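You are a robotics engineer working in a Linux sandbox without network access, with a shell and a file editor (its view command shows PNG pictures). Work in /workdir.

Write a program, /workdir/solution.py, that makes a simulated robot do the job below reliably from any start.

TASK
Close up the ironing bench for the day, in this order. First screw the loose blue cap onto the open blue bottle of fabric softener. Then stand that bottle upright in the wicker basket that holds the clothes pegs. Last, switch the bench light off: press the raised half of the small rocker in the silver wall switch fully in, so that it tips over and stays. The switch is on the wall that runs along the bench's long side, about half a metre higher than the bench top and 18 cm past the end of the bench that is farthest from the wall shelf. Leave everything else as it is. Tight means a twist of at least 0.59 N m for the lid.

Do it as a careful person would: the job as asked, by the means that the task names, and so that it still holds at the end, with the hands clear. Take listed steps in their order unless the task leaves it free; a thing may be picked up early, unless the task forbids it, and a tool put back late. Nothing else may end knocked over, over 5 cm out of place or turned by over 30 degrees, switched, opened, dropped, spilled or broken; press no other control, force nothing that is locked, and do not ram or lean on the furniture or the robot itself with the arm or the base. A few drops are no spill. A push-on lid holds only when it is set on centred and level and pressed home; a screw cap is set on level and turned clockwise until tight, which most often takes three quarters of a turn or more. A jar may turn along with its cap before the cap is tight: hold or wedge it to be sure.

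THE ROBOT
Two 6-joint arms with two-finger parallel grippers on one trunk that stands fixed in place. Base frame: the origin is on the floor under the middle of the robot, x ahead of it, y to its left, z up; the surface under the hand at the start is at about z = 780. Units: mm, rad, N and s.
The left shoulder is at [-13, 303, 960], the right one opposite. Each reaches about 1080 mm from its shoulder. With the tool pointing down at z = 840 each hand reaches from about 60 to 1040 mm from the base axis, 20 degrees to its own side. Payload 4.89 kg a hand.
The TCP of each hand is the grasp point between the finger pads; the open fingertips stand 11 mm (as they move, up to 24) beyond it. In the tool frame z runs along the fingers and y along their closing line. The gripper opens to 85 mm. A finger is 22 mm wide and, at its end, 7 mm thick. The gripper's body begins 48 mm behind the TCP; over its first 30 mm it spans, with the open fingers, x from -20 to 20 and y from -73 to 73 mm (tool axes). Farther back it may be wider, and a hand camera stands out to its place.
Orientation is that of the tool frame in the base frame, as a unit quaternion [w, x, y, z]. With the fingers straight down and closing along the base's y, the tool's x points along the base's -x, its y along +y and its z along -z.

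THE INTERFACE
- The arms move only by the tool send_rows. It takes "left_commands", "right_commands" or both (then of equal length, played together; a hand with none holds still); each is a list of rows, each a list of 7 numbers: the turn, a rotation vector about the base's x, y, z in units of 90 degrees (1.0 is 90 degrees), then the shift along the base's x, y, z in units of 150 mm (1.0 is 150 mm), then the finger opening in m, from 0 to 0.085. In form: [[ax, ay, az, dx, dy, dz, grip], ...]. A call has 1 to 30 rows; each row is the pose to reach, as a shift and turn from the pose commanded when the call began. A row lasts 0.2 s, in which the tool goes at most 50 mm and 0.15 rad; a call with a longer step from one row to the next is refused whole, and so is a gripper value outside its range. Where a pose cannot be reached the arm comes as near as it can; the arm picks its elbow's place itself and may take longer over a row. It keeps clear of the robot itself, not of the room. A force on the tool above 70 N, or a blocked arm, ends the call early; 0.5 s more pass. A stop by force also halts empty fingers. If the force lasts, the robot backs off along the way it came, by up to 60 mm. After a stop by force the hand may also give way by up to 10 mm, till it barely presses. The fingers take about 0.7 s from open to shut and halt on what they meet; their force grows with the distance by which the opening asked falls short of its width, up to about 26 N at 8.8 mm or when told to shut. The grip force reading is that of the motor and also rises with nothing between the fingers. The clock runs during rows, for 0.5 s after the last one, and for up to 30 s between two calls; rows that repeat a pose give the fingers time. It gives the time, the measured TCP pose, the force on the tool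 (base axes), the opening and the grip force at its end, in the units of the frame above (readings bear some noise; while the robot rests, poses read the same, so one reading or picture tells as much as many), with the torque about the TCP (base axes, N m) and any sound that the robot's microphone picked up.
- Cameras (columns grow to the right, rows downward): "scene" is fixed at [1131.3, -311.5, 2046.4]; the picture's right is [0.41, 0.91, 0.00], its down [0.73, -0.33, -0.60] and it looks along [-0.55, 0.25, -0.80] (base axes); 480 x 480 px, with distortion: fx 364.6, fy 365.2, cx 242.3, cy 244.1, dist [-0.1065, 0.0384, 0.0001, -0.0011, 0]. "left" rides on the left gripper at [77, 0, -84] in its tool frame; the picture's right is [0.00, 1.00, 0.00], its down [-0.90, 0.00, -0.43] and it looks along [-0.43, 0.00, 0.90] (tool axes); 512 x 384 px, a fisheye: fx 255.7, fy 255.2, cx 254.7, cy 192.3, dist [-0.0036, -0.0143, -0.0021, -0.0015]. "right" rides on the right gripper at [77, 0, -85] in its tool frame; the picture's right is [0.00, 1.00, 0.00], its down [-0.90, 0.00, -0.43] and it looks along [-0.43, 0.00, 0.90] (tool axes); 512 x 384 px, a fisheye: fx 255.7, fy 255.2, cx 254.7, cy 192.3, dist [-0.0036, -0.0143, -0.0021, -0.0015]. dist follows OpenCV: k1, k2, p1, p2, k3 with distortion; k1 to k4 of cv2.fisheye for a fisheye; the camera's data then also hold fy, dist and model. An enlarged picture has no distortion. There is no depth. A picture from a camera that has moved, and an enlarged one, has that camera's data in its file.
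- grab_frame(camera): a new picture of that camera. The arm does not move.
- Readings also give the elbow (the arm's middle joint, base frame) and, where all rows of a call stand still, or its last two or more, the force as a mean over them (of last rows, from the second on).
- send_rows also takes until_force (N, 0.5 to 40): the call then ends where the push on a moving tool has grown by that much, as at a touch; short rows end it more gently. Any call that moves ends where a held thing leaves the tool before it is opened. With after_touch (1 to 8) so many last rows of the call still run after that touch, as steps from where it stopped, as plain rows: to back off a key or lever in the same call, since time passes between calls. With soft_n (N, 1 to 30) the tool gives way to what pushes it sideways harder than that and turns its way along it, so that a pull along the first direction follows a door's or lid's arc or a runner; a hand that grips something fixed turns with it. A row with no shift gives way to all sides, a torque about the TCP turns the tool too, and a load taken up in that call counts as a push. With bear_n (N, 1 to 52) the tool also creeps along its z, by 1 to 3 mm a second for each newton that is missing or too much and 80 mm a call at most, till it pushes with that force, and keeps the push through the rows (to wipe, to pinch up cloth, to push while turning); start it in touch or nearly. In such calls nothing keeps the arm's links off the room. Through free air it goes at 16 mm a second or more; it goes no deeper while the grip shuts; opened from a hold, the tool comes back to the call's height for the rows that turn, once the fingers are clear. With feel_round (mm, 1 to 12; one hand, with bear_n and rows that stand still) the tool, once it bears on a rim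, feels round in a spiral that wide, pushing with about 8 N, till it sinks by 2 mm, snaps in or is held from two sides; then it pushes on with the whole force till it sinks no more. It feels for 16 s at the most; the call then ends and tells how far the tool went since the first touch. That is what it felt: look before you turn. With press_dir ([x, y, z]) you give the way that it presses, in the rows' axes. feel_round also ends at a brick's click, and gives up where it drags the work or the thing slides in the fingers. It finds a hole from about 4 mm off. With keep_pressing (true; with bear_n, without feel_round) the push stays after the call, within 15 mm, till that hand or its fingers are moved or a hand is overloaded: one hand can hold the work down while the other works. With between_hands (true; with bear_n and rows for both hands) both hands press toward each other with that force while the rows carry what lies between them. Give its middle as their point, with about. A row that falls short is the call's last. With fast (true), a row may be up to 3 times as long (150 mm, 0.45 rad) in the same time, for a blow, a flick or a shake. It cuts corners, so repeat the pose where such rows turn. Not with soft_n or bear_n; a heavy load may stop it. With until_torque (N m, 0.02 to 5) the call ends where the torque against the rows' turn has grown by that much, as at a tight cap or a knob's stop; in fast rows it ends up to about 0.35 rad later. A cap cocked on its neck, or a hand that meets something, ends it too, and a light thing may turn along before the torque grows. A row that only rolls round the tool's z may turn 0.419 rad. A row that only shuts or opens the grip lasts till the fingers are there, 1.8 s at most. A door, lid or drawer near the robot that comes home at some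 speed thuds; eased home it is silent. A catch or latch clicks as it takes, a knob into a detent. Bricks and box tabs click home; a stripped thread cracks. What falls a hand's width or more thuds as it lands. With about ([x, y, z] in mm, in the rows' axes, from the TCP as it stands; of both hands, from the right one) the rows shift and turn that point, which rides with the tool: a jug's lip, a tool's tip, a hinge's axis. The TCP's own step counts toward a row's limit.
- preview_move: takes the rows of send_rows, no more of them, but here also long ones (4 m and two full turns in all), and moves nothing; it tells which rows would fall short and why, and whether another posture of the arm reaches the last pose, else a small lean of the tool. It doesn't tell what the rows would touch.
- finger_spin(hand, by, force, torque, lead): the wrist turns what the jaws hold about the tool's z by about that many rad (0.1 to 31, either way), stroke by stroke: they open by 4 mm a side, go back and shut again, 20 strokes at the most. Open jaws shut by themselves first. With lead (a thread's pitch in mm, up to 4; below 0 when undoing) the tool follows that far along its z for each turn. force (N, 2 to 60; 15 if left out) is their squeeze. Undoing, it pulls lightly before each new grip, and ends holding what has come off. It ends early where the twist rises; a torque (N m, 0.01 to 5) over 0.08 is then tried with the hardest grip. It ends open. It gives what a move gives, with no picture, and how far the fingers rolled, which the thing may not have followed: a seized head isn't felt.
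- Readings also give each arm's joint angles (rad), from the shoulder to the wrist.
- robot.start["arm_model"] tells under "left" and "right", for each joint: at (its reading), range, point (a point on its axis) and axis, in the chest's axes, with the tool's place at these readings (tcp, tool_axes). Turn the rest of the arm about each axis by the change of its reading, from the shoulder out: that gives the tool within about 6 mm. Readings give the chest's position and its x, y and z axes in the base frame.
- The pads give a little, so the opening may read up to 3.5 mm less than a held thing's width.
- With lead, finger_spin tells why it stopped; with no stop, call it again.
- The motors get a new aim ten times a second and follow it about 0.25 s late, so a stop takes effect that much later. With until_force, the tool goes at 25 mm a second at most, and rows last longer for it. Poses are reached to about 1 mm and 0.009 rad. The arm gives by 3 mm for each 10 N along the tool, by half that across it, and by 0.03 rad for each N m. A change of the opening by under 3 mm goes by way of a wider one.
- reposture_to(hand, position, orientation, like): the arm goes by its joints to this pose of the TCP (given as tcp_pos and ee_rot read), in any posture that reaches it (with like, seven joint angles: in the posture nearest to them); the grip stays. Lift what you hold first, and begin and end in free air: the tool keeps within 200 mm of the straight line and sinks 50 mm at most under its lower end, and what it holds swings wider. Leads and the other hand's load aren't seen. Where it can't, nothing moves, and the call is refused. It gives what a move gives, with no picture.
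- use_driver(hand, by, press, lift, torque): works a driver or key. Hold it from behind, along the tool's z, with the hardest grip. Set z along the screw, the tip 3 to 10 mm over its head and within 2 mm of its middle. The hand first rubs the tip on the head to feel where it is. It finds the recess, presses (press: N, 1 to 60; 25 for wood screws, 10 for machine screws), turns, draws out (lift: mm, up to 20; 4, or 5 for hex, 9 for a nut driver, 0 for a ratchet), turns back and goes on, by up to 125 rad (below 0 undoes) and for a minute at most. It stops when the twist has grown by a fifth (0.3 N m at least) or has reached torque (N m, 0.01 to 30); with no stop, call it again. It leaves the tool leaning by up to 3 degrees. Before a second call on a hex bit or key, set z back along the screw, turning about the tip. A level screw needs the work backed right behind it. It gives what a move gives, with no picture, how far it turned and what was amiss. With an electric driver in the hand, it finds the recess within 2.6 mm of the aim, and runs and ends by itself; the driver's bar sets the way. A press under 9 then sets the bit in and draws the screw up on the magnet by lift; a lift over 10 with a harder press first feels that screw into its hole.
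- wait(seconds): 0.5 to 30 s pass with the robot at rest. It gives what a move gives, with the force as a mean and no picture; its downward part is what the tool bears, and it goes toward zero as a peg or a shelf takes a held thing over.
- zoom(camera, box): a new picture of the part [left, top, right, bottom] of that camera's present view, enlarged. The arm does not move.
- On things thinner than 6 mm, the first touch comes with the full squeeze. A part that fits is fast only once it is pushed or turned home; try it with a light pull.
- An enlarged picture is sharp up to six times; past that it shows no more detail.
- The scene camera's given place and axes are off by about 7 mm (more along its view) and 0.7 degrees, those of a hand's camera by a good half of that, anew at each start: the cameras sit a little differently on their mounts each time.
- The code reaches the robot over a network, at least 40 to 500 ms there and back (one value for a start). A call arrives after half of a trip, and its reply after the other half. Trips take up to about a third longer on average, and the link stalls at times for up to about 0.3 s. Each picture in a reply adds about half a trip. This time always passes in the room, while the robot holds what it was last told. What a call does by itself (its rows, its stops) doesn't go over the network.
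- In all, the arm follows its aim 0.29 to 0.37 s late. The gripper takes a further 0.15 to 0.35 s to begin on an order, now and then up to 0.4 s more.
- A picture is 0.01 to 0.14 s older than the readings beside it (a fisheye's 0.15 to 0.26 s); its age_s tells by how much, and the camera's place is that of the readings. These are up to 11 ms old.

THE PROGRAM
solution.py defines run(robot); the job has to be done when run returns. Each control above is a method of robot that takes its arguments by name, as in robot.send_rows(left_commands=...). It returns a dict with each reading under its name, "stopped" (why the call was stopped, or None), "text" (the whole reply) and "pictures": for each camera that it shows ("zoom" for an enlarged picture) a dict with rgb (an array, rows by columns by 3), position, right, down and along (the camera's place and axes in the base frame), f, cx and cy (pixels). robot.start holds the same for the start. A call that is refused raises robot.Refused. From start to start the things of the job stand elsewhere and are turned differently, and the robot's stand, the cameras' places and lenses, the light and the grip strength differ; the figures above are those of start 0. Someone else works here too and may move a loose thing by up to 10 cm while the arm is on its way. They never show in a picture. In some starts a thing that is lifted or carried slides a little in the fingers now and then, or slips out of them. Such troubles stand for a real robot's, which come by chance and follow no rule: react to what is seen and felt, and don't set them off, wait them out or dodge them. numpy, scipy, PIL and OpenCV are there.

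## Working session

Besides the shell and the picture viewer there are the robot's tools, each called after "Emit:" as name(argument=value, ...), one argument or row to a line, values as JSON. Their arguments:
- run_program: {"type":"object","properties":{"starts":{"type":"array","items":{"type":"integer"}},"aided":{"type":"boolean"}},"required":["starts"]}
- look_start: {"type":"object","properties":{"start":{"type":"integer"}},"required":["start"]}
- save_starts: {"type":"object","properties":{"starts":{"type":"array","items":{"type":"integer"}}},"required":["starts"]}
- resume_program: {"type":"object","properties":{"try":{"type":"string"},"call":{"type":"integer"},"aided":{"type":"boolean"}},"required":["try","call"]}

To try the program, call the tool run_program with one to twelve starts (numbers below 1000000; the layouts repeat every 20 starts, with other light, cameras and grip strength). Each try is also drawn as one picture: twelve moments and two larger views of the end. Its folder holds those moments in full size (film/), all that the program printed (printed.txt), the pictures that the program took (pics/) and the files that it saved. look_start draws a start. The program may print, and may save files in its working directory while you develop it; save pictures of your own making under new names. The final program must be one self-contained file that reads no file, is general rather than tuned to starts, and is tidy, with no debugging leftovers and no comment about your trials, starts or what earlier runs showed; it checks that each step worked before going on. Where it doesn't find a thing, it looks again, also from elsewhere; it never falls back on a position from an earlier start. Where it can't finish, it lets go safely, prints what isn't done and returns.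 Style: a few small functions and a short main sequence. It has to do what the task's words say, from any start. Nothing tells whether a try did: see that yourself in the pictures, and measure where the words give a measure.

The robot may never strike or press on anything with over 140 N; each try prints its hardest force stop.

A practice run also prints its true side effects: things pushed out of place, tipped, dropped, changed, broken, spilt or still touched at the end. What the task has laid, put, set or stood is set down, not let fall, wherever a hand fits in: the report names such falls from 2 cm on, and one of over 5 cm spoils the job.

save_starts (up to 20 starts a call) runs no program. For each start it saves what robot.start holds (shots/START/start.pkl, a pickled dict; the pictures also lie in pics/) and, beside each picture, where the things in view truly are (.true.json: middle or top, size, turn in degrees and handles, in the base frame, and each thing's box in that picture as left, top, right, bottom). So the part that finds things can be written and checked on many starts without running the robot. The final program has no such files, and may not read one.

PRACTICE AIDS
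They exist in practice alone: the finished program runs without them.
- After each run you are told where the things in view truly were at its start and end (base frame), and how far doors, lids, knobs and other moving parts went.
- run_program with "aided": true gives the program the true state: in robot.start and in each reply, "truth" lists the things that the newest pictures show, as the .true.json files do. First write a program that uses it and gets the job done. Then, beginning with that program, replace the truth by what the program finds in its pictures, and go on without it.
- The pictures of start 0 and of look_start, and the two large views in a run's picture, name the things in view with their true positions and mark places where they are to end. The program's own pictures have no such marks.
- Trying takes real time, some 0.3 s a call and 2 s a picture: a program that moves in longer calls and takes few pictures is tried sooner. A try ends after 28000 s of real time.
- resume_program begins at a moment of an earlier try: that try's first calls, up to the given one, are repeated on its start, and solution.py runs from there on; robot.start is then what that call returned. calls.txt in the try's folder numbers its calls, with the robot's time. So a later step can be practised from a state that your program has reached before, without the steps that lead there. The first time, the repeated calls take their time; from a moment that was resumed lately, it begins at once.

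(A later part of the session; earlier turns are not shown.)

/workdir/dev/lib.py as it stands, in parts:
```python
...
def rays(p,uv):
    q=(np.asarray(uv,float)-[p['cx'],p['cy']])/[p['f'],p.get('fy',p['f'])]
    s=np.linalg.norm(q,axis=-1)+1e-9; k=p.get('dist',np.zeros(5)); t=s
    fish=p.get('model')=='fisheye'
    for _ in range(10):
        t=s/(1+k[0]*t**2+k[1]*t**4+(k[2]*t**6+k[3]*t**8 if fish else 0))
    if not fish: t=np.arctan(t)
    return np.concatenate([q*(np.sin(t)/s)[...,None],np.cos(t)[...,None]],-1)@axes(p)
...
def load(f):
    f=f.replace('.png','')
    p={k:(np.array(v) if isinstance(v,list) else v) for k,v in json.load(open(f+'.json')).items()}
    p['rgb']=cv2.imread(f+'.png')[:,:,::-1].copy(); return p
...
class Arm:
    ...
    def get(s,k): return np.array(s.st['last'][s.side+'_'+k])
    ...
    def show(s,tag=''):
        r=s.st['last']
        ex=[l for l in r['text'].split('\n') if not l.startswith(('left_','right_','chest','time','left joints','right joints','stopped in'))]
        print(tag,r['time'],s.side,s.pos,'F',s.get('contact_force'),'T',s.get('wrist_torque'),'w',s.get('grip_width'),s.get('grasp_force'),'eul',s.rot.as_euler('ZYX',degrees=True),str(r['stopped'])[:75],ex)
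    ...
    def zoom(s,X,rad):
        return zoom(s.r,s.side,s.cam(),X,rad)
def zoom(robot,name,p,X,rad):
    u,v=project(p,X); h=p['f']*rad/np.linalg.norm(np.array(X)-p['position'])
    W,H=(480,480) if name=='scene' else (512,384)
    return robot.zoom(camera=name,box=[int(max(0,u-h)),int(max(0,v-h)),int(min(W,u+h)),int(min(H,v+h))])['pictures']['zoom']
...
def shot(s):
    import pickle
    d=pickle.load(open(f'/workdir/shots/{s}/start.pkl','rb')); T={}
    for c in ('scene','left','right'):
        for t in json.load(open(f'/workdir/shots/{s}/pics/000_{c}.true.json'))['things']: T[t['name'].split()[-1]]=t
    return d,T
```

```bash
cd /workdir; grep -v -e softener runs/009_start13/printed.txt | head -42 | sed -e 's/  */ /g' | cut -c1-300
```

```text
 52.7 right [ 682.9 -258.7 1045.6] F [0.3 0. 0. ] T [-0.03 0.03 0.36] w 49.2 29.9 eul [ 13.1 -0.38 -179.7 ] None []
 54.0 right [ 682.8 -259. 1045.6] F [-0.8 -2.1 0.8] T [-0.01 0.04 0.71] w 49.2 29.8 eul [ 11.25 -0.26 -179.68] None []
 55.3 right [ 682.8 -259.1 1045.5] F [ 0.2 -1.6 2.2] T [-0.01 0.02 0.73] w 49.2 30.5 eul [ 9.4 -0.25 -179.79] None []
 56.6 right [ 682.8 -259.2 1045.5] F [ 0.3 -1.7 -0.3] T [0.01 0. 0.82] w 49.2 29.8 eul [ 7.8 -0.24 -179.9 ] None []
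 57.9 right [ 683.1 -260.7 1045.6] F [-2.9 0.8 0.3] T [-0.12 0.09 0.85] w 49.2 30.0 eul [ 7.22 -0.14 -179.55] None []
 59.1 right [ 682.8 -262.6 1046. ] F [-1.5 4.3 -0.6] T [-0.14 0.04 0.82] w 49.2 29.7 eul [ 6.99 -0.28 -179.1 ] None ['right hand out of reach, approached as far as the arm can: row 3 (row 3: joint 6 at its end (1 is at the shoulder); short by 3.0 mm and 0.035 rad)']
 lid [682.0, -262.0, 1036.0] -127.0 1 [1018.0, 1054.0] {}
 60.5 right [ 683.4 -264.9 1045.9] F [-2.1 7.2 1.8] T [-0.02 0.06 0.65] w 49.2 30.0 eul [ 6.19 -0.3 -178.75] None []
 61.8 right [ 683.1 -267. 1046.3] F [-2.6 9. 2.5] T [-0.1 0.02 0.5 ] w 49.2 29.7 eul [ 5.61 -0.55 -178.08] None []
 63.1 right [ 682.9 -268.8 1046.5] F [-1.5 10.9 1.6] T [-0.04 0. 0.42] w 49.2 30.7 eul [ 4.92 -0.67 -177.73] None []
 64.4 right [ 682.9 -270.5 1046.9] F [-1. 11.9 1.8] T [-0.09 -0.17 0.32] w 49.2 30.7 eul [ 4.57 -0.56 -177.5 ] None []
 65.7 right [ 682.8 -272.9 1046.8] F [-2.4 14.5 4.7] T [-0.16 -0.15 0.3 ] w 49.2 30.5 eul [ 4.23 -0.57 -177.04] None []
 66.9 right [ 682.5 -275.1 1047. ] F [-1.7 17.5 3.9] T [-0.12 -0.16 0.32] w 49.2 30.2 eul [ 3.65 -0.69 -176.35] None []
 lid [681.0, -275.0, 1037.0] -130.0 4 [1017.0, 1058.0] {}
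 68.3 right [ 682.8 -277. 1047.1] F [-3.1 20.2 4.7] T [0.06 0.07 0.27] w 49.2 29.7 eul [ 3.19 -0.69 -175.89] None []
 69.6 right [ 683. -279.1 1047.3] F [-2.9 22.6 4.8] T [0.09 0.09 0.14] w 49.2 30.5 eul [ 2.72 -0.68 -175.32] None []
 70.9 right [ 682.9 -281.5 1047.6] F [-2.2 22.4 5. ] T [0.26 0.21 0.12] w 49.2 29.9 eul [ 2.04 -0.56 -174.28] None []
 72.2 right [ 682.7 -284.1 1047.4] F [-1.9 24.8 5.1] T [0.35 0.2 0.1 ] w 49.2 30.1 eul [ 1.46 -0.54 -173.7 ] None []
 73.4 right [ 682.1 -286.2 1047.7] F [-1.6 24.5 5.6] T [ 0.44 0.15 -0.05] w 49.2 29.9 eul [ 0.88 -0.63 -173.24] None []
 74.7 right [ 681.9 -288.6 1047.8] F [-1.1 27. 4.7] T [ 0.65 0.05 -0.09] w 49.2 30.4 eul [ 0.43 -0.37 -172.32] None []
 lid [681.0, -287.0, 1038.0] -133.0 8 [1015.0, 1061.0] {}
 76.1 right [ 681.8 -290.8 1047.6] F [-1.6 27.7 7.3] T [ 0.72 0.14 -0.12] w 49.2 30.4 eul [ -0.26 -0.44 -171.74] None []
 77.4 right [ 681.6 -293.6 1047.5] F [-2.4 29.8 6.7] T [ 0.76 0.1 -0.17] w 49.2 30.9 eul [ -0.84 -0.4 -171.16] None []
 78.7 right [ 681.4 -295.2 1047.6] F [-2.6 32.2 7.2] T [ 0.84 0.17 -0.34] w 49.2 30.5 eul [ -1.07 -0.37 -170.59] None []
 80.0 right [ 680.8 -297.2 1047.3] F [-1.6 32.9 6.6] T [ 0.98 0.29 -0.38] w 49.2 31.0 eul [ -1.54 -0.56 -170.01] None []
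 81.2 right [ 680.4 -300. 1047.3] F [-1.5 34.5 3.9] T [ 1.17 0.2 -0.39] w 49.2 30.1 eul [ -2.23 -0.48 -169.08] None []
 82.5 right [ 682.4 -306.2 1046.5] F [ 6.1 24.3 1.7] T [ 1.56 -0.01 -0.43] w 50.5 30.8 eul [ -2.74 -0.87 -168.27] None []
 lid [681.0, -304.0, 1036.0] -138.0 15 [1010.0, 1063.0] {}
 84.9 right [ 681.3 -313.4 1044.7] F [ 0.6 4.1 -0.1] T [-0.01 -0.03 -0.03] w 85.1 0.4 eul [ -1.56 -0.8 -171.27] None []
 86.8 right [ 681.7 -314.9 1196.2] F [0.3 0. 0.8] T [0.05 0.01 0. ] w 85.1 0.1 eul [ -1.44 -0.81 -171.27] None []
 89.5 left [ 658. -241.6 956.5] F [0.1 0.5 0.1] T [ 0. -0.02 0.04] w 85.3 0.2 eul [141.4 60.4 179.12] None []
 91.4 left [ 556.9 -161.3 1029.1] F [-1. -0.6 -1.2] T [ 0. -0.01 0.02] w 85.3 0.0 eul [141.65 60.02 179.4 ] None []
 94.7 left [ 380.2 74.4 1297.6] F [ 1.2 -0.2 -1. ] T [ 0.03 -0.02 -0.01] w 85.3 0.1 eul [159.83 0.09 179.87] None []
 97.7 left [ 555.8 301.2 1453.6] F [ 0.2 -0.8 -0.4] T [ 0.04 0. -0.01] w 85.3 0.1 eul [-135.03 44.88 -179.87] None []
 99.5 left [ 537.8 284.4 1413.5] F [-0.5 0.5 -0.6] T [-0.02 -0.02 0. ] w 85.3 0.1 eul [-134.62 62.86 -179.98] None ["left hand out of reach, approached as far as the arm can: row 4 (row 4: the arm would meet the robot's body; short by 19.0 mm and 0.122 rad)"]
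 101.8 left [ 490.8 376.5 1397.9] F [-0.2 0. 0.4] T [ 0.01 -0.01 0.03] w 85.3 0.0 eul [179.36 70.21 179.69] None []
 104.0 left [ 563.7 304.4 1409.5] F [ 0. 0.3 -0.2] T [-0.02 0.02 0. ] w 85.3 0.0 eul [-128.34 64.29 -175.11] None ["left hand out of reach, approached as far as the arm can: row 7 (row 7: the arm would meet the robot's body; short by 15.0 mm and 0.122 rad)"]
 105.6 left [ 563.5 304.7 1409.5] F [-0.7 -0.1 -0.3] T [-0.03 0.01 -0.02] w 0.0 22.4 eul [-128.15 64.33 -174.81] None ["left hand out of reach, approached as far as the arm can: row 1 (row 1: the arm would meet the robot's body; short by 32.0 mm and 0.035 rad)"]
 107.5 left [ 600.7 345.3 1322.2] F [ 0.4 -0.6 -1.2] T [-0.01 0.04 -0.05] w 0.0 22.8 eul [-128.34 64.29 -175.11] None []
 108.7 left [ 601.8 346. 1322.2] F [ 1. -0.1 -0.4] T [ 0.01 -0.01 -0.02] w 0.0 22.7 eul [-128.15 64.33 -174.81] None []
 110.0 left [ 602. 346.7 1322.4] F [-0.9 0. -0.2] T [-0.04 0.01 0.02] w 0.0 22.4 eul [-128.15 64.33 -174.81] None []
 111.3 left [ 603.2 347.6 1322.3] F [-1.2 0.3 0.4] T [ 0.03 -0.03 0.01] w 0.0 21.9 eul [-128.15 64.33 -174.81] None []
```

View /workdir/runs/009_start13/film.png

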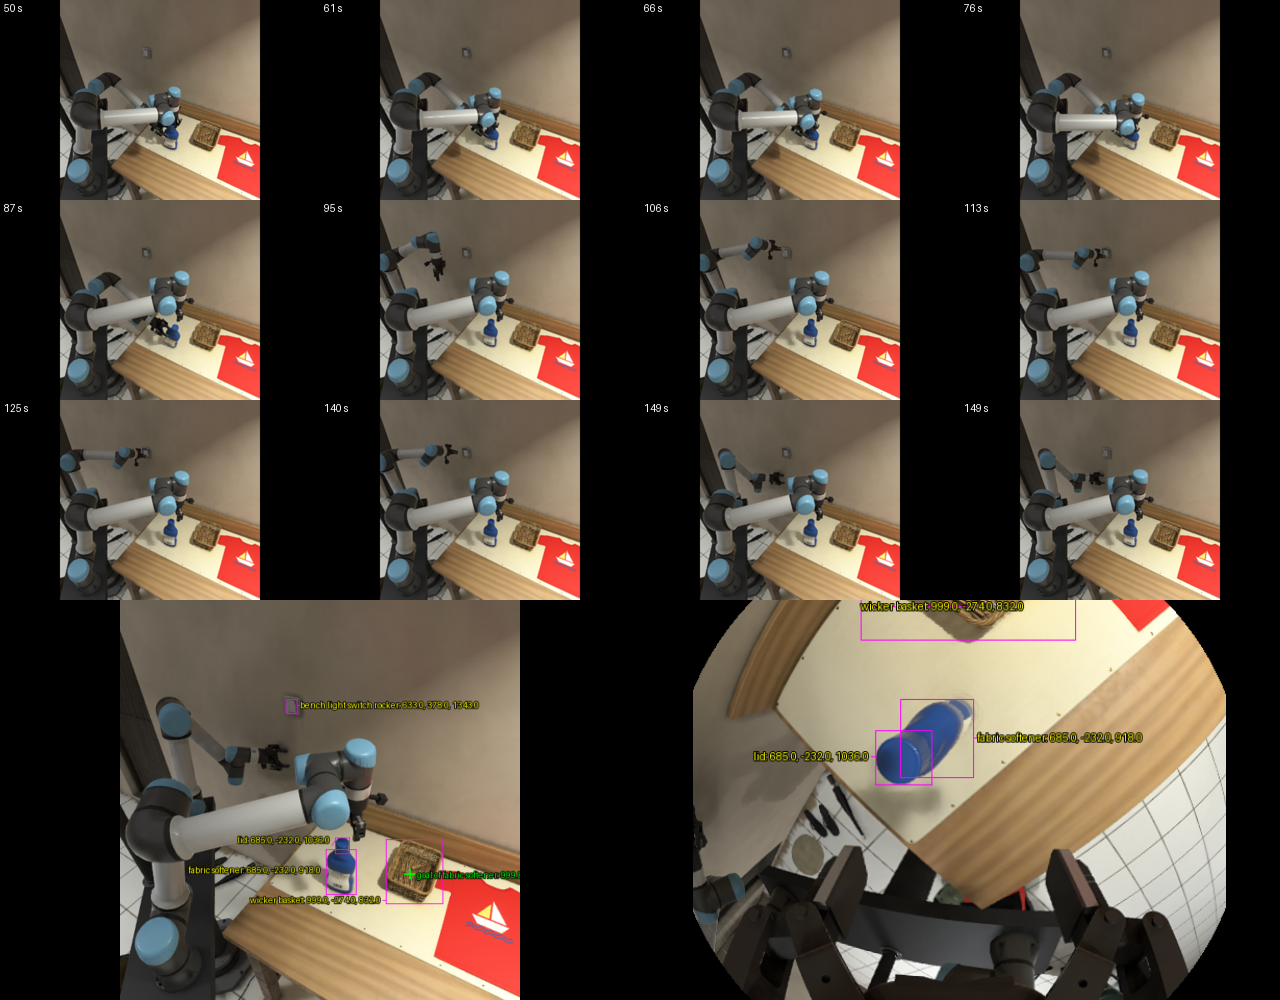

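```bash
cd /workdir; ls runs/009_start13/pics/*zoom.png; python3 - <<'E'
import cv2,glob,numpy as np
fs=sorted(glob.glob('/workdir/runs/009_start13/pics/*zoom.png'))[:4]
ims=[np.clip(cv2.imread(f).astype(float)*1.8,0,255).astype(np.uint8) for f in fs]
ims=[cv2.resize(i,(512,512)) for i in ims]
cv2.imwrite('/workdir/v/a.png',np.vstack([np.hstack(ims[:2]),np.hstack(ims[2:])]))
E
```

```text
runs/009_start13/pics/082_zoom.png
runs/009_start13/pics/084_zoom.png
runs/009_start13/pics/087_zoom.png
runs/009_start13/pics/089_zoom.png
runs/009_start13/pics/091_zoom.png
runs/009_start13/pics/124_zoom.png
runs/009_start13/pics/126_zoom.png
runs/009_start13/pics/129_zoom.png
```

View /workdir/v/a.png

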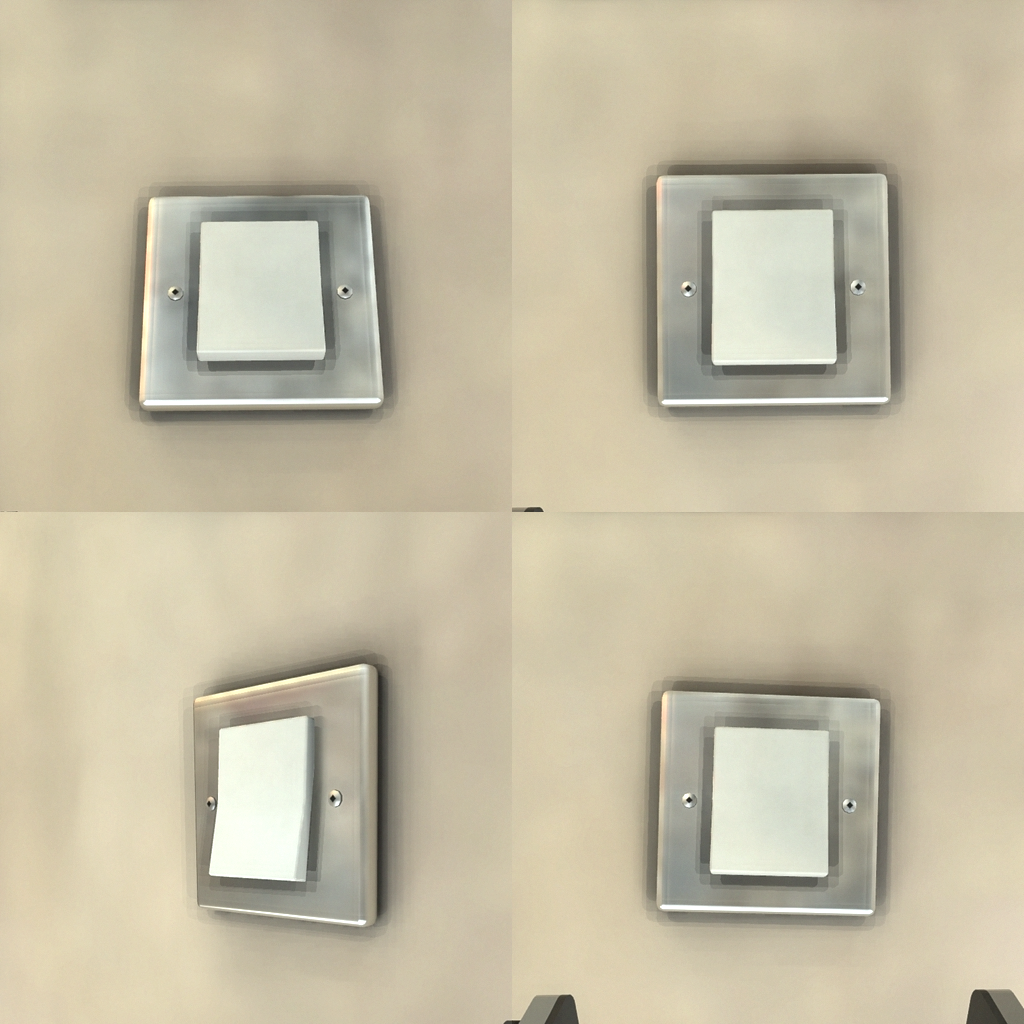

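```bash
cd /workdir; cat > dev/sw.py <<'E'
import sys; sys.path.insert(0,'/workdir/dev')
from lib import *
P=[load(f'runs/009_start13/pics/{k}_zoom') for k in('082','084','087')]
print([p['rgb'].shape for p in P])
S=np.array([633,378,1343.]); n=np.array([1,1,0])/2**.5; t=np.array([1,-1,0])/2**.5
def tri(*uvs):
    A=0;b=0
    for p,uv in zip(P,uvs):
        r=rays(p,np.array(uv)*np.array(p['rgb'].shape[1::-1])/512); M=np.eye(3)-np.outer(r,r); A=A+M; b=b+M@p['position']
    X=np.linalg.solve(A,b)-S; return np.array([X@t,X@-n,X[2]])
print('screw',tri((175,293),(176,288),(211,292)),tri((345,291),(346,287),(335,286)))
print('rocker low',tri((201,221),(200,210),(220,217)),tri((318,221),(321,209),(308,204)))
print('rocker up',tri((197,352),(200,362),(209,364)),tri((325,350),(325,361),(296,368)))
print('plate low',tri((150,197),(146,175),(195,185)),tri((368,196),(374,174),(368,151)))
print('plate up',tri((140,403),(147,404),(199,395)),tri((383,401),(378,402),(366,413)))
E
python3 dev/sw.py
```

```text
[(512, 512, 3), (512, 512, 3), (512, 512, 3)]
screw [29.43 -4.96  5.89] [-30.63  -5.32   5.06]
rocker low [ 20.81  -1.97 -21.29] [-21.52  -2.37 -21.71]
rocker up [19.95  4.88 32.35] [-22.22   4.22  31.52]
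plate low [ 40.81  -7.4  -35.43] [-41.08  -8.07 -36.12]
plate up [39.57 -6.7  46.56] [-42.17  -7.06  45.49]
```

```bash
cd /workdir; mkdir -p src; cat > src/a_see.py <<'E'
"""Close up the ironing bench: cap the softener, stand it in the basket, switch the light off.

Lengths are in mm and angles in degrees, in the base frame.
A thing's place is [x, y, z of its foot, yaw].
A tool pose is [x, y, z, heading, tilt, yaw]: the fingers lean from straight down by tilt
toward heading, and yaw is the hand's unwrapped turn about the vertical.
"""
from itertools import product

import cv2
import numpy as np
from scipy.spatial.distance import cdist
from scipy.spatial.transform import Rotation

UP = np.array([0., 0., 1.])

# The bench, measured along the wall from the switch and out from the switch's face.
WOOD_Z, PAD_Z, SWITCH_Z = 780, 787, 1320
BENCH_END, PAD_BACK, PAD_FRONT, BENCH_FRONT, WALL = 180, 22, 532, 800, -12

# Shapes, as sections of (height, half length, half width, squareness).
BOTTLE = [(0, 53, 30, 2.6), (8, 56, 33, 2.6), (53, 56, 33, 2.6), (93, 50, 30, 2.6),
          (138, 56, 33, 2.6), (168, 56, 32, 2.5), (198, 39, 25, 2.3), (218, 26, 25, 2),
          (228, 22, 22, 2), (240, 22, 22, 2)]
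CAPPED = BOTTLE[:-1] + [(231, 25, 25, 2), (267, 24, 24, 2)]
CAP = [(0, 25, 25, 2), (35, 24.5, 24.5, 2)]
BASKET = [(0, 112, 77, 9), (84, 130, 95, 9)]


class Trouble(Exception):
    """A step did not go as it should."""


# ---------------------------------------------------------------- geometry

def level(angle):
    """The horizontal unit vector at this angle."""
    angle = np.radians(angle)
    return np.stack([np.cos(angle), np.sin(angle), np.zeros_like(angle)], -1)


def bearing(vector):
    return np.degrees(np.arctan2(vector[..., 1], vector[..., 0]))


def wrap(angle, period=360):
    return (angle + period / 2) % period - period / 2


def dot(a, b):
    return np.sum(a * b, -1)


def apart(a, b):
    """The horizontal distance between two points."""
    return np.linalg.norm(a[..., :2] - b[..., :2], axis=-1)


def rings(shape, place, count=36):
    """The sections of a shape that stands at a place, as rings of points."""
    z, length, width, power = np.array(shape, float).T[..., None]
    x, y, _ = level(np.arange(count) * 360 / count).T
    scale = (abs(x) ** power + abs(y) ** power) ** (-1 / power)
    local = np.stack(np.broadcast_arrays(length * x * scale, width * y * scale, z), -1)
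    return place[:3] + local @ [level(place[3]), level(place[3] + 90), UP]


class Bench:
    """The bench's frame: along the wall from the switch, out from the wall, and up."""

    def __init__(self, origin, angle):
        self.origin, self.angle = origin, angle
        self.axes = np.array([level(angle), level(angle - 90), UP])

    def point(self, along, out, z):
        return self.origin + np.stack(np.broadcast_arrays(along, out, z), -1) @ self.axes

    def local(self, points):
        return np.moveaxis((points[..., :3] - self.origin) @ self.axes.T, -1, 0)

    def height(self, point):
        return PAD_Z if self.local(point)[1] < PAD_FRONT else WOOD_Z


# ---------------------------------------------------------------- pictures

def project(picture, points):
    """The pixels at which points show."""
    axes = np.array([picture['right'], picture['down'], picture['along']])
    seen = (points - picture['position']) @ axes.T
    radius = np.hypot(seen[..., 0], seen[..., 1]) + 1e-9
    angle = np.arctan2(radius, seen[..., 2])
    k = picture.get('dist', np.zeros(4))
    if picture.get('model') == 'fisheye':
        off = np.minimum(angle, 1.4)
    else:
        off, k = np.tan(np.minimum(angle, 1.4)), k[:2]
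    off = off * np.polyval([*k[::-1], 1], off ** 2)
    focal = [picture['f'], picture.get('fy', picture['f'])]
    return seen[..., :2] * (off / radius)[..., None] * focal + [picture['cx'], picture['cy']]


def sample(picture, image, grid, outside=0.):
    """An image's values at a grid of points."""
    pixels = project(picture, grid).astype(np.float32)
    return cv2.remap(image, pixels, None, cv2.INTER_LINEAR, borderValue=float(outside))


def pixels_per_mm(picture, point):
    return picture['f'] / np.linalg.norm(point[:3] - picture['position'])


def blur(image, sigma):
    return cv2.GaussianBlur(image.astype(np.float32), (0, 0), max(sigma, .4))


def colours(picture):
    return cv2.split(blur(picture['rgb'], .7))


def warmth(picture):
    red, _, blue = colours(picture)
    return (red - blue) / (red + blue + 20)


def blueness(picture, scale):
    """1 on deep blue plastic, 0 elsewhere."""
    red, green, blue = colours(picture)
    lead = np.minimum(blue - red, 1.5 * (blue - green) - np.maximum(green - red, 0))
    return np.clip(lead / (blue + 15) * 8 - .3, 0, 1)


def relief(picture, scale, fine=.3, coarse=2.):
    """How much lighter each pixel is than its surroundings."""
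    light = np.log(picture['rgb'].mean(-1) + 10)
    return blur(light, fine * scale) - blur(light, max(coarse * scale, 1.2))


def wickerness(picture, scale):
    """1 on brown, finely patterned surfaces, 0 elsewhere."""
    pattern = np.minimum(abs(relief(picture, scale, .7, 2.5)), .06)
    return (np.clip(blur(pattern, 3 * scale) * 50 - .9, 0, 1)
            * np.clip(blur(warmth(picture), 2 * scale) * 12 - .8, 0, 1))


def silhouette(picture, sections):
    """The mask of a solid that is given as a stack of rings."""
    mask = np.zeros(picture['rgb'].shape[:2], np.uint8)
    pixels = np.round(project(picture, sections) * 16).astype(np.int32)
    for lower in range(max(len(pixels) - 1, 1)):
        hull = cv2.convexHull(pixels[lower:lower + 2].reshape(-1, 2))
        cv2.fillConvexPoly(mask, hull, 1, shift=4)
    return mask


def covered(image, mask):
    return cv2.mean(image, mask)[0] * cv2.countNonZero(mask)


def climb(score, start, steps, halvings=6):
    """The best score near a start and its state, by a pattern search."""
    state = np.array(start, float)
    best = score(state)
    moves = [sign * move for move in np.diag(steps) if move.any() for sign in (1, -1)]
    for size in .5 ** np.arange(halvings):
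        for _ in range(12):
            before = best
            for move in moves:
                value = score(state + size * move)
                if value > best:
                    best, state = value, state + size * move
            if best == before:
                break
    return best, state


def best_of(results):
    return max(results, key=lambda result: result[0])


def match_bench(picture):
    """How well the bench's bare wood matches the picture, and the frame that fits best."""
    image = np.clip(warmth(picture), 0, .4)
    image[colours(picture)[0] > 2.2 * colours(picture)[1]] = usual = np.median(image)

    def match(angle, cell):
        along, out = np.meshgrid(np.arange(60, 800, cell), np.arange(-30, 900, cell))
        wood = (along > BENCH_END) & ((out < PAD_BACK) | (out > PAD_FRONT) & (out < BENCH_FRONT))
        frame, span = Bench(np.array([650., 0, 0]), angle), np.arange(-950., 950, cell)
        plan = sample(picture, image, frame.point(*np.meshgrid(span, span), PAD_Z), usual)
        scores = cv2.matchTemplate(plan, wood.astype(np.float32), cv2.TM_CCOEFF) / wood.size
        _, score, _, (column, row) = cv2.minMaxLoc(scores)
        return score, Bench(frame.point(span[column] - 60, span[row] + 30, 0), angle)

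    rough = best_of(match(angle, 16) for angle in range(-180, 180, 4))[1].angle
    return best_of(match(angle, 4) for angle in rough + np.arange(-4, 4.1, .5))


def likely_place(picture, bench, shape, evidence, hidden):
    """The spot on the bench where a picture shows most of a thing's colour."""
    grid = bench.point(*np.meshgrid(np.arange(BENCH_END, 950, 6), np.arange(40, BENCH_FRONT, 6)), PAD_Z)
    image = evidence(picture, pixels_per_mm(picture, grid.mean((0, 1))))
    for sections in hidden:
        image[cv2.dilate(silhouette(picture, sections), np.ones((9, 9))) > 0] = 0
    heights = np.linspace(.15, .95, 6) * shape[-1][0]
    votes = blur(sum(sample(picture, image, grid + z * UP) for z in heights), shape[0][2] / 9)
    point = grid.reshape(-1, 3)[votes.argmax()]
    return np.array([*point[:2], bench.height(point), 0])


def match_shape(picture, shape, evidence, guess, hidden=()):
    """How well a shape's outline matches the picture, up to 1, and the place that fits best."""
    scale = pixels_per_mm(picture, guess)
    image = evidence(picture, scale) - .3
    for sections in hidden:
        image[silhouette(picture, sections) > 0] = 0

    def score(place):
        return covered(image, silhouette(picture, rings(shape, place)))

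    turn = 0 if shape[0][1] == shape[0][2] else 16
    yaws = (0, 45, 90, 135) if turn else (0,)
    place = best_of(climb(score, [*guess[:3], yaw], [10, 10, 0, turn], 3) for yaw in yaws)[1]
    place = climb(score, place, [2, 2, 0, turn / 4], 4)[1]
    mask = silhouette(picture, rings(shape, place))
    border = cv2.dilate(mask, np.ones((3, 3)), iterations=int(8 * scale) + 1) - mask
    return cv2.mean(image, mask)[0] - cv2.mean(image, border)[0], place
E
cat > dev/t1.py <<'E'
import sys,time; sys.path[:0]=['/workdir/dev','/workdir/src']
from lib import shot,load
from a_see import *
np.set_printoptions(precision=1,suppress=True,linewidth=200)
for s in range(40):
    d,T=shot(s); t=time.time(); o=''
    for c in('left','right','scene'):
        q,b=match_bench(d['pictures'][c]); o+=f"{q:.3f} {b.angle-bearing(np.array(T['rocker']['axis'])):5.1f} {b.local(np.array(T['rocker']['centre']))[:2].round().astype(int)} | "
    for c in('scene','left','right'):
        p=d['pictures'][c]
        B=likely_place(p,b,BOTTLE,blueness,[]); K=likely_place(p,b,BASKET,wickerness,[])
        tb=np.array([*T['softener']['centre'][:2],787,T['softener']['yaw']])
        C=likely_place(p,b,CAP,blueness,[rings(BOTTLE,tb)])
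        o+=f" {c[0]}: B{apart(B,tb):.0f} K{apart(K,np.array(T['basket']['centre'])):.0f} C{b.local(C)[:2].round().astype(int)}"
    print(s,o)
E
python3 dev/t1.py
```

```text
0 0.024   0.5 [-427   -2] | 0.024   8.0 [-247  628] | 0.028   2.0 [ 24 -17] |  s: B19 K19 C[720 622] l: B84 K51 C[702 598] r: B80 K22 C[720 616]
1 0.027  -0.5 [-432    3] | 0.025 177.0 [1302  564] | 0.033   0.5 [41 -2] |  s: B28 K36 C[732 604] l: B33 K79 C[744 604] r: B49 K122 C[744 604]
2 0.025  -0.5 [-432   11] | 0.030   8.5 [-213  626] | 0.029   1.0 [-13  -4] |  s: B15 K4 C[708 604] l: B13 K32 C[708 610] r: B16 K41 C[684 610]
3 0.024   0.0 [-253    1] | 0.029 184.0 [1271  666] | 0.033   1.0 [ -1 -12] |  s: B3 K8 C[714 598] l: B35 K108 C[708 598] r: B10 K121 C[714 592]
4 0.023   0.0 [-345    9] | 0.025 185.5 [1264  693] | 0.031   0.5 [ 9 -2] |  s: B8 K12 C[720 604] l: B76 K82 C[726 598] r: B59 K21 C[720 598]
5 0.024   0.0 [-429    5] | 0.027 177.0 [1302  524] | 0.030   1.5 [29 -6] |  s: B9 K20 C[732 604] l: B45 K25 C[726 604] r: B51 K20 C[720 616]
6 0.026   0.5 [-309    3] | 0.026 182.5 [1228  660] | 0.033   2.0 [ 34 -14] |  s: B28 K24 C[732 604] l: B23 K73 C[720 598] r: B39 K44 C[732 622]
7 0.028 -181.5 [ 997 1321] | 0.028 -180.0 [ 970 1335] | 0.034 -180.0 [1014 1343] |  s: B268 K804 C[288 736] l: B150 K544 C[288 736] r: B151 K483 C[306 748]
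8 0.025   0.5 [-377   -9] | 0.028 179.5 [1241  613] | 0.032   1.0 [ 45 -11] |  s: B34 K34 C[732 604] l: B18 K130 C[750 598] r: B46 K29 C[756 604]
9 0.024   0.0 [-379    1] | 0.028 181.5 [1232  652] | 0.034   0.5 [-5 -9] |  s: B14 K8 C[714 598] l: B54 K121 C[702 598] r: B7 K72 C[180  40]
10 0.028 -182.0 [1003 1316] | 0.034  45.0 [-12 117] | 0.034   0.0 [-4 -9] |  s: B17 K3 C[720 598] l: B27 K83 C[720 592] r: B57 K54 C[180  40]
11 0.028   0.5 [-314   -5] | 0.030 178.5 [1246  613] | 0.033   1.5 [  7 -13] |  s: B5 K27 C[714 604] l: B39 K119 C[708 604] r: B15 K4 C[672 610]
12 0.028 -181.0 [ 988 1325] | 0.032  48.0 [ 30 126] | 0.033 -179.5 [ 966 1349] |  s: B112 K688 C[264 736] l: B142 K420 C[246 736] r: B105 K379 C[258 754]
13 0.026   0.5 [-347    6] | 0.026 179.0 [1294  634] | 0.031   1.0 [  7 -12] |  s: B32 K15 C[726 604] l: B5 K166 C[726 592] r: B16 K15 C[708 610]
14 0.024   1.0 [-425   -8] | 0.027   9.0 [-262  624] | 0.034   0.5 [-11  -2] |  s: B32 K6 C[714 604] l: B50 K43 C[702 598] r: B10 K41 C[696 610]
15 0.021   0.0 [-277    1] | 0.025 183.5 [1273  676] | 0.032   0.0 [ 3 13] |  s: B7 K27 C[726 604] l: B43 K39 C[720 616] r: B36 K22 C[714 610]
16 0.024  -1.0 [6 6] | 0.026 184.5 [1268  708] | 0.026   0.5 [13 -6] |  s: B3 K34 C[726 598] l: B58 K78 C[714 604] r: B41 K67 C[732 604]
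17 0.024   0.5 [-149    3] | 0.027   8.0 [-217  636] | 0.032   0.5 [11  7] |  s: B5 K19 C[726 604] l: B17 K34 C[732 610] r: B23 K20 C[708 622]
18 0.025   0.0 [-337   -7] | 0.024   9.0 [-226  624] | 0.030   2.0 [28 -1] |  s: B6 K13 C[732 610] l: B69 K56 C[714 628] r: B12 K20 C[720 628]
19 0.027 177.0 [1014 1311] | 0.031 -172.5 [1389  673] | 0.030 -176.5 [1355  644] |  s: B40 K13 C[552 184] l: B40 K6 C[180  40] r: B470 K27 C[180  40]
20 0.024   0.5 [-427  -10] | 0.025   8.5 [-277  626] | 0.032   1.0 [ 23 -16] |  s: B19 K19 C[732 604] l: B76 K40 C[714 592] r: B81 K43 C[732 592]
21 0.023  -0.5 [-160    7] | 0.024   9.0 [-278  624] | 0.033   0.0 [-9  5] |  s: B9 K8 C[714 598] l: B29 K361 C[714 610] r: B63 K71 C[714 610]
22 0.024  -0.5 [-432    7] | 0.028   9.0 [-286  624] | 0.033   0.5 [ -3 -14] |  s: B18 K9 C[720 598] l: B32 K50 C[702 592] r: B57 K105 C[714 592]
23 0.025 169.0 [1125  521] | 0.030 179.5 [1292  649] | 0.033   0.0 [7 5] |  s: B9 K56 C[726 604] l: B16 K147 C[744 604] r: B34 K60 C[720 616]
24 0.025   0.5 [-239    2] | 0.030   8.0 [-303  628] | 0.031   0.5 [ 5 10] |  s: B27 K26 C[720 604] l: B68 K93 C[702 604] r: B55 K22 C[720 610]
25 0.022  -1.0 [ 2 14] | 0.024 172.5 [1320  469] | 0.030   1.0 [ 31 -20] |  s: B23 K24 C[726 604] l: B46 K15 C[738 592] r: B39 K30 C[738 586]
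26 0.027   0.5 [-133    7] | 0.030 193.0 [1172  784] | 0.032   1.5 [ 0 -4] |  s: B48 K13 C[720 604] l: B12 K120 C[684 598] r: B29 K24 C[696 610]
27 0.026   0.5 [-580    0] | 0.028 -180.0 [ 982 1339] | 0.035 -181.0 [ 986 1326] |  s: B282 K803 C[264 736] l: B148 K473 C[264 748] r: B138 K553 C[258 736]
28 0.026  -0.5 [-381    7] | 0.026 180.5 [1237  625] | 0.033   0.5 [-21 -17] |  s: B22 K122 C[714 598] l: B11 K195 C[696 592] r: B48 K27 C[690 586]
29 0.023   0.5 [-137    3] | 0.031 186.5 [1197  715] | 0.033   1.5 [ 16 -20] |  s: B39 K20 C[720 604] l: B64 K89 C[714 592] r: B13 K140 C[708 604]
30 0.028 178.0 [ 999 1316] | 0.031  48.0 [ 30 126] | 0.035 -180.5 [ 974 1341] |  s: B129 K821 C[264 736] l: B125 K349 C[240 742] r: B98 K301 C[264 754]
31 0.026   0.5 [-377   -1] | 0.030 181.5 [1232  640] | 0.031   0.0 [ 1 21] |  s: B12 K23 C[720 604] l: B26 K60 C[720 616] r: B32 K9 C[714 622]
32 0.026 -181.0 [ 988 1317] | 0.031  48.0 [ 30 126] | 0.033 -180.5 [ 982 1329] |  s: B156 K897 C[258 736] l: B147 K417 C[258 736] r: B103 K343 C[258 754]
33 0.026   0.0 [-161    9] | 0.026 181.0 [1285  636] | 0.033   1.0 [15 -4] |  s: B10 K21 C[732 604] l: B24 K172 C[720 604] r: B12 K19 C[720 604]
34 0.023   1.0 [-265   -8] | 0.026 181.0 [1285  572] | 0.033   1.0 [ 19 -16] |  s: B20 K15 C[720 604] l: B61 K12 C[744 592] r: B2 K98 C[726 586]
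35 0.025   0.0 [-365    5] | 0.028 184.5 [1268  700] | 0.033  -0.5 [-4 19] |  s: B17 K23 C[720 604] l: B28 K88 C[726 610] r: B31 K21 C[720 616]
36 0.024   0.0 [-185    1] | 0.028 185.0 [1266  683] | 0.033   0.5 [13 18] |  s: B43 K34 C[720 604] l: B22 K95 C[732 628] r: B46 K96 C[726 616]
37 0.022   0.0 [-379    5] | 0.024 188.5 [1199  710] | 0.033   1.0 [ 41 -19] |  s: B27 K49 C[720 598] l: B20 K29 C[750 586] r: B31 K38 C[756 586]
38 0.026   0.0 [-169    5] | 0.027 182.5 [1278  667] | 0.035   0.0 [-13 -15] |  s: B36 K12 C[714 592] l: B87 K128 C[702 580] r: B16 K24 C[708 586]
39 0.028 -181.0 [ 988 1321] | 0.032 -171.5 [1377  679] | 0.032   0.0 [24 11] |  s: B9 K33 C[732 604] l: B36 K19 C[744 610] r: B68 K21 C[744 592]
```

```bash
cd /workdir; cat > dev/t2.py <<'E'
import sys,time; sys.path[:0]=['/workdir/dev','/workdir/src']
from lib import shot,load
from a_see import *
o=[]
for s,c in ((0,'scene'),(19,'scene'),(36,'scene'),(22,'scene'),(7,'left'),(0,'right')):
    p=shot(s)[0]['pictures'][c]; r,g,b=colours(p)
    y=(2*g-r-b)/(r+g+b+60); y-=np.median(y)
    o.append(cv2.resize(np.clip(y/.06*200+50,0,255).astype(np.uint8),(400,400)))
cv2.imwrite('v/a.png',np.vstack([np.hstack(o[:3]),np.hstack(o[3:])]))
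E
python3 dev/t2.py
```

```text
(no output)
```

View /workdir/v/a.png

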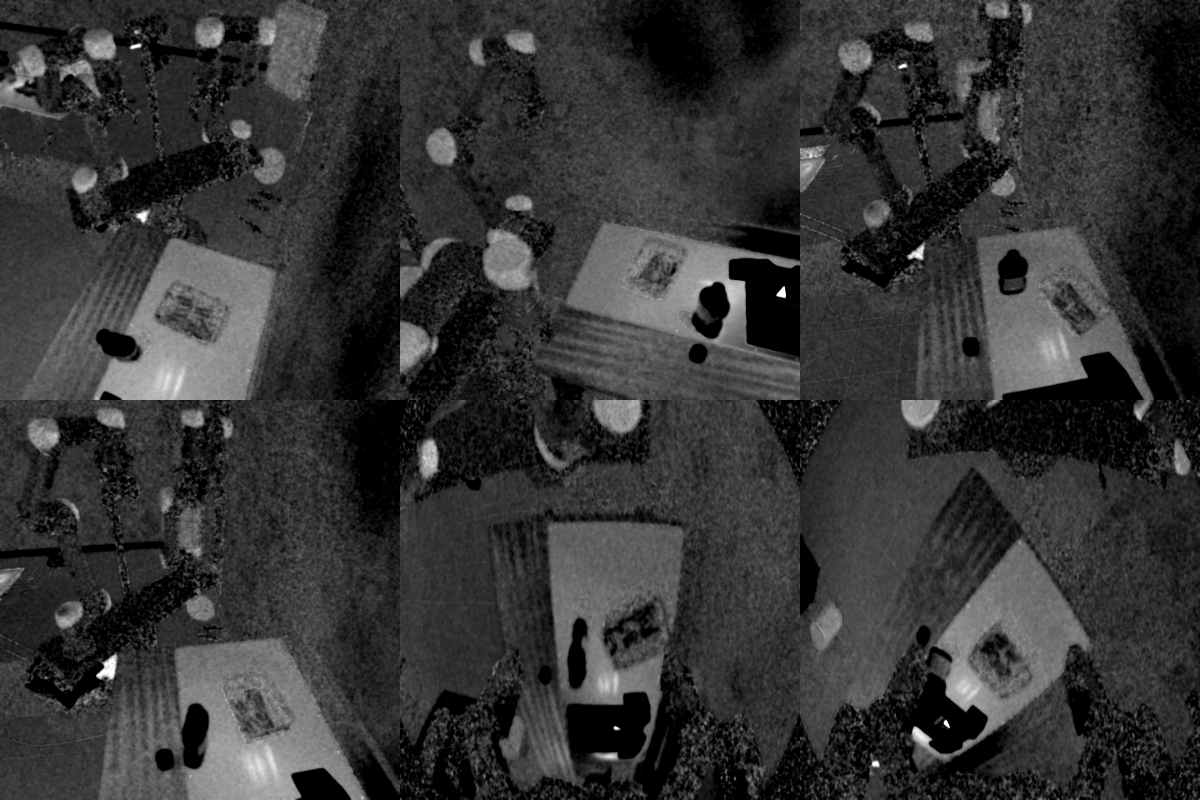

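```bash
cd /workdir; cat > dev/edit.py <<'E'
import re
def swap(f,start,new):
    """replace the top-level def/class beginning with `start`"""
    s=open(f).read(); i=s.index('\n'+start)+1
    m=re.search(r'\n\n\n(?=\S)',s[i:]); j=i+m.start() if m else len(s)-1
    open(f,'w').write(s[:i]+new.strip('\n')+s[j:])
def sub(f,a,b):
    s=open(f).read(); assert s.count(a)==1,(s.count(a),a); open(f,'w').write(s.replace(a,b))
E
python3 - <<'E'
import sys; sys.path.insert(0,'dev')
from edit import *
f='src/a_see.py'
swap(f,'def match_bench','''
def find_bench(pictures):
    """The frame in which the cream pad and the bare wood beside it fit the pictures best."""
    pads, woods = [], []
    for picture in pictures:
        red, green, blue = colours(picture)
        cream = (2 * green - red - blue) / (red + green + blue + 60)
        pads.append(np.clip((cream - np.median(cream[green > 50])) * 80, 0, 1) * (green > 50))
        woods.append(np.clip(warmth(picture), 0, .4) * (red < 2 * green))

    def match(angle, cell):
        along, out = np.meshgrid(np.arange(60, 760, cell), np.arange(-60, 900, cell))
        pad = (along > PAD_END) & (out > PAD_BACK) & (out < PAD_FRONT)
        wood = (along > BENCH_END) & (out > PAD_FRONT) & (out < BENCH_FRONT)
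        frame, span = Bench(np.array([650., 0, 0]), angle), np.arange(-950., 950, cell)
        grid, scores = frame.point(*np.meshgrid(span, span), PAD_Z), 0
        for images, area in (pads, pad), (woods, wood):
            plan = sum(sample(picture, image, grid) for picture, image in zip(pictures, images))
            edges = area - blur(area, 4)
            scores += cv2.matchTemplate(plan, edges, cv2.TM_CCORR) / abs(edges).sum()
        _, score, _, (column, row) = cv2.minMaxLoc(scores / len(pictures))
        return score, Bench(frame.point(span[column] - 60, span[row] + 60, 0), angle)

    rough = best_of(match(angle, 16) for angle in range(-180, 180, 4))[1].angle
    return best_of(match(angle, 4) for angle in rough + np.arange(-3, 3.1, .5))
''')
sub(f,'BENCH_END, PAD_BACK, PAD_FRONT, BENCH_FRONT, WALL = 180, 22, 532, 800, -12','BENCH_END, PAD_END = 180, 195\nWALL, PAD_BACK, PAD_FRONT, BENCH_FRONT = -12, 22, 532, 800')
sub(f,'def sample(picture, image, grid, outside=0.):','def sample(picture, image, grid):')
sub(f,', borderValue=float(outside))',')')
E
cat > dev/t1.py <<'E'
import sys,time; sys.path[:0]=['/workdir/dev','/workdir/src']
from lib import shot,load
from a_see import *
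np.set_printoptions(precision=1,suppress=True,linewidth=200)
for s in range(int(sys.argv[1]),int(sys.argv[2])):
    d,T=shot(s); t=time.time(); o=''
    q,b=find_bench(list(d['pictures'].values())); o+=f"{time.time()-t:.1f}s {q:.3f} {b.angle-bearing(np.array(T['rocker']['axis'])):5.1f} {b.local(np.array(T['rocker']['centre']))[:2].round().astype(int)} | "
    print(s,o,end='\n' if s%4==3 else '')
E
python3 dev/t1.py 0 40
cat > dev/t3.py <<'E'
import sys,time; sys.path[:0]=['/workdir/dev','/workdir/src']
from lib import shot,load
from a_see import *
np.set_printoptions(precision=1,suppress=True,linewidth=200)
rows=[]
for k,name,shape,ev in (('001','basket',BASKET,wickerness),('005','basket',BASKET,wickerness),('002','softener',BOTTLE,blueness)):
  a=[];e=[]
  for s in (0,1,2,3,7,8,10,13):
    d,T=shot(s); p=load(f'runs/004_start{s}/pics/{k}_zoom'); t=time.time()
    tr=np.array([*T[name]['centre'][:2],787,T[name]['yaw']])
    q,pl=match_shape(p,shape,ev,tr+[25,-20,0,0])
    print(k,s,f'{q:.2f} {time.time()-t:.1f}s',(pl-tr)[:2],wrap(pl[3]-tr[3],180))
    im=p['rgb'][:,:,::-1].copy(); cs,_=cv2.findContours(silhouette(p,rings(shape,pl)),0,1); cv2.drawContours(im,cs,-1,(0,255,0),1)
    a.append(cv2.resize(im,(200,200),interpolation=cv2.INTER_AREA)); e.append(cv2.resize(cv2.cvtColor((ev(p,pixels_per_mm(p,tr))*255).astype(np.uint8),cv2.COLOR_GRAY2BGR),(200,200)))
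  rows+=[np.hstack(a),np.hstack(e)]
cv2.imwrite('v/a.png',np.vstack(rows))
E
python3 dev/t3.py
```

```text
0 1.4s 0.263   0.5 [ 5 -8] | 1 1.4s 0.232  -0.5 [4 1] | 2 1.4s 0.265   0.0 [-5 -1] | 3 1.3s 0.296   0.0 [-5 -1] | 
4 1.3s 0.323  -0.5 [-8  9] | 5 1.3s 0.328   0.0 [ 7 -1] | 6 1.4s 0.241   0.0 [ 5 -1] | 7 1.3s 0.313  -1.0 [-10   4] | 
8 1.4s 0.236   0.0 [ 1 -5] | 9 1.4s 0.302  -0.5 [3 1] | 10 1.3s 0.228   0.0 [4 1] | 11 1.4s 0.280   0.5 [ 6 -7] | 
12 1.2s 0.279  -0.5 [-6  1] | 13 1.2s 0.207   0.0 [-1 -5] | 14 1.2s 0.300   0.0 [-1  3] | 15 1.2s 0.313   0.0 [ 3 -1] | 
16 1.1s 0.311   0.0 [ 3 -5] | 17 1.2s 0.292   0.0 [-3  3] | 18 1.2s 0.283  -0.5 [ 4 -3] | 19 1.2s 0.204  -0.5 [-2 -7] | 
20 1.3s 0.289   0.0 [11 -1] | 21 1.4s 0.294  -0.5 [-8  1] | 22 1.3s 0.277   0.5 [ 1 -8] | 23 1.3s 0.298  -0.5 [-8  1] | 
24 1.3s 0.302   0.0 [3 7] | 25 1.3s 0.312  -0.5 [0 5] | 26 1.3s 0.253   0.5 [7 1] | 27 1.2s 0.275   0.5 [ 8 -2] | 
28 1.2s 0.235  -1.0 [-8  3] | 29 1.3s 0.287   0.0 [ 9 -1] | 30 1.2s 0.269  -0.5 [-2 -3] | 31 1.2s 0.285   0.0 [ 1 11] | 
32 1.2s 0.311   0.0 [4 1] | 33 1.2s 0.326   0.0 [3 3] | 34 1.2s 0.203   0.0 [-1  3] | 35 1.2s 0.301   0.0 [-1  3] | 
36 1.2s 0.277  -0.5 [-4  9] | 37 1.1s 0.293  -0.5 [-9  5] | 38 1.1s 0.271  -1.0 [-6  4] | 39 1.1s 0.222   0.0 [4 1] | 
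001 0 0.82 0.1s [-3.8 -1.8] 1.0
001 1 0.62 0.1s [-13.2  11.8] -1.0
001 2 0.70 0.0s [  9.5 -11. ] 0.0
001 3 0.73 0.0s [-5.8 -8.5] 1.0
001 7 0.56 0.0s [ 11.5 -10.8] 0.0
001 8 0.58 0.1s [-19.2  14.2] 0.5
001 10 0.72 0.1s [ 9.5 -8.8] 0.0
001 13 0.57 0.1s [ -0.2 -16.5] 0.0
005 0 0.67 0.1s [-3.8 -4.8] 0.0Traceback (most recent call last):
  File "/workdir/dev/t3.py", line 9, in <module>
    d,T=shot(s); p=load(f'runs/004_start{s}/pics/{k}_zoom'); t=time.time()
                   ~~~~^^^^^^^^^^^^^^^^^^^^^^^^^^^^^^^^^^^^
  File "/workdir/dev/lib.py", line 26, in load
    p={k:(np.array(v) if isinstance(v,list) else v) for k,v in json.load(open(f+'.json')).items()}
                                                                         ~~~~^^^^^^^^^^^
FileNotFoundError: [Errno 2] No such file or directory: 'runs/004_start1/pics/005_zoom.json'
```

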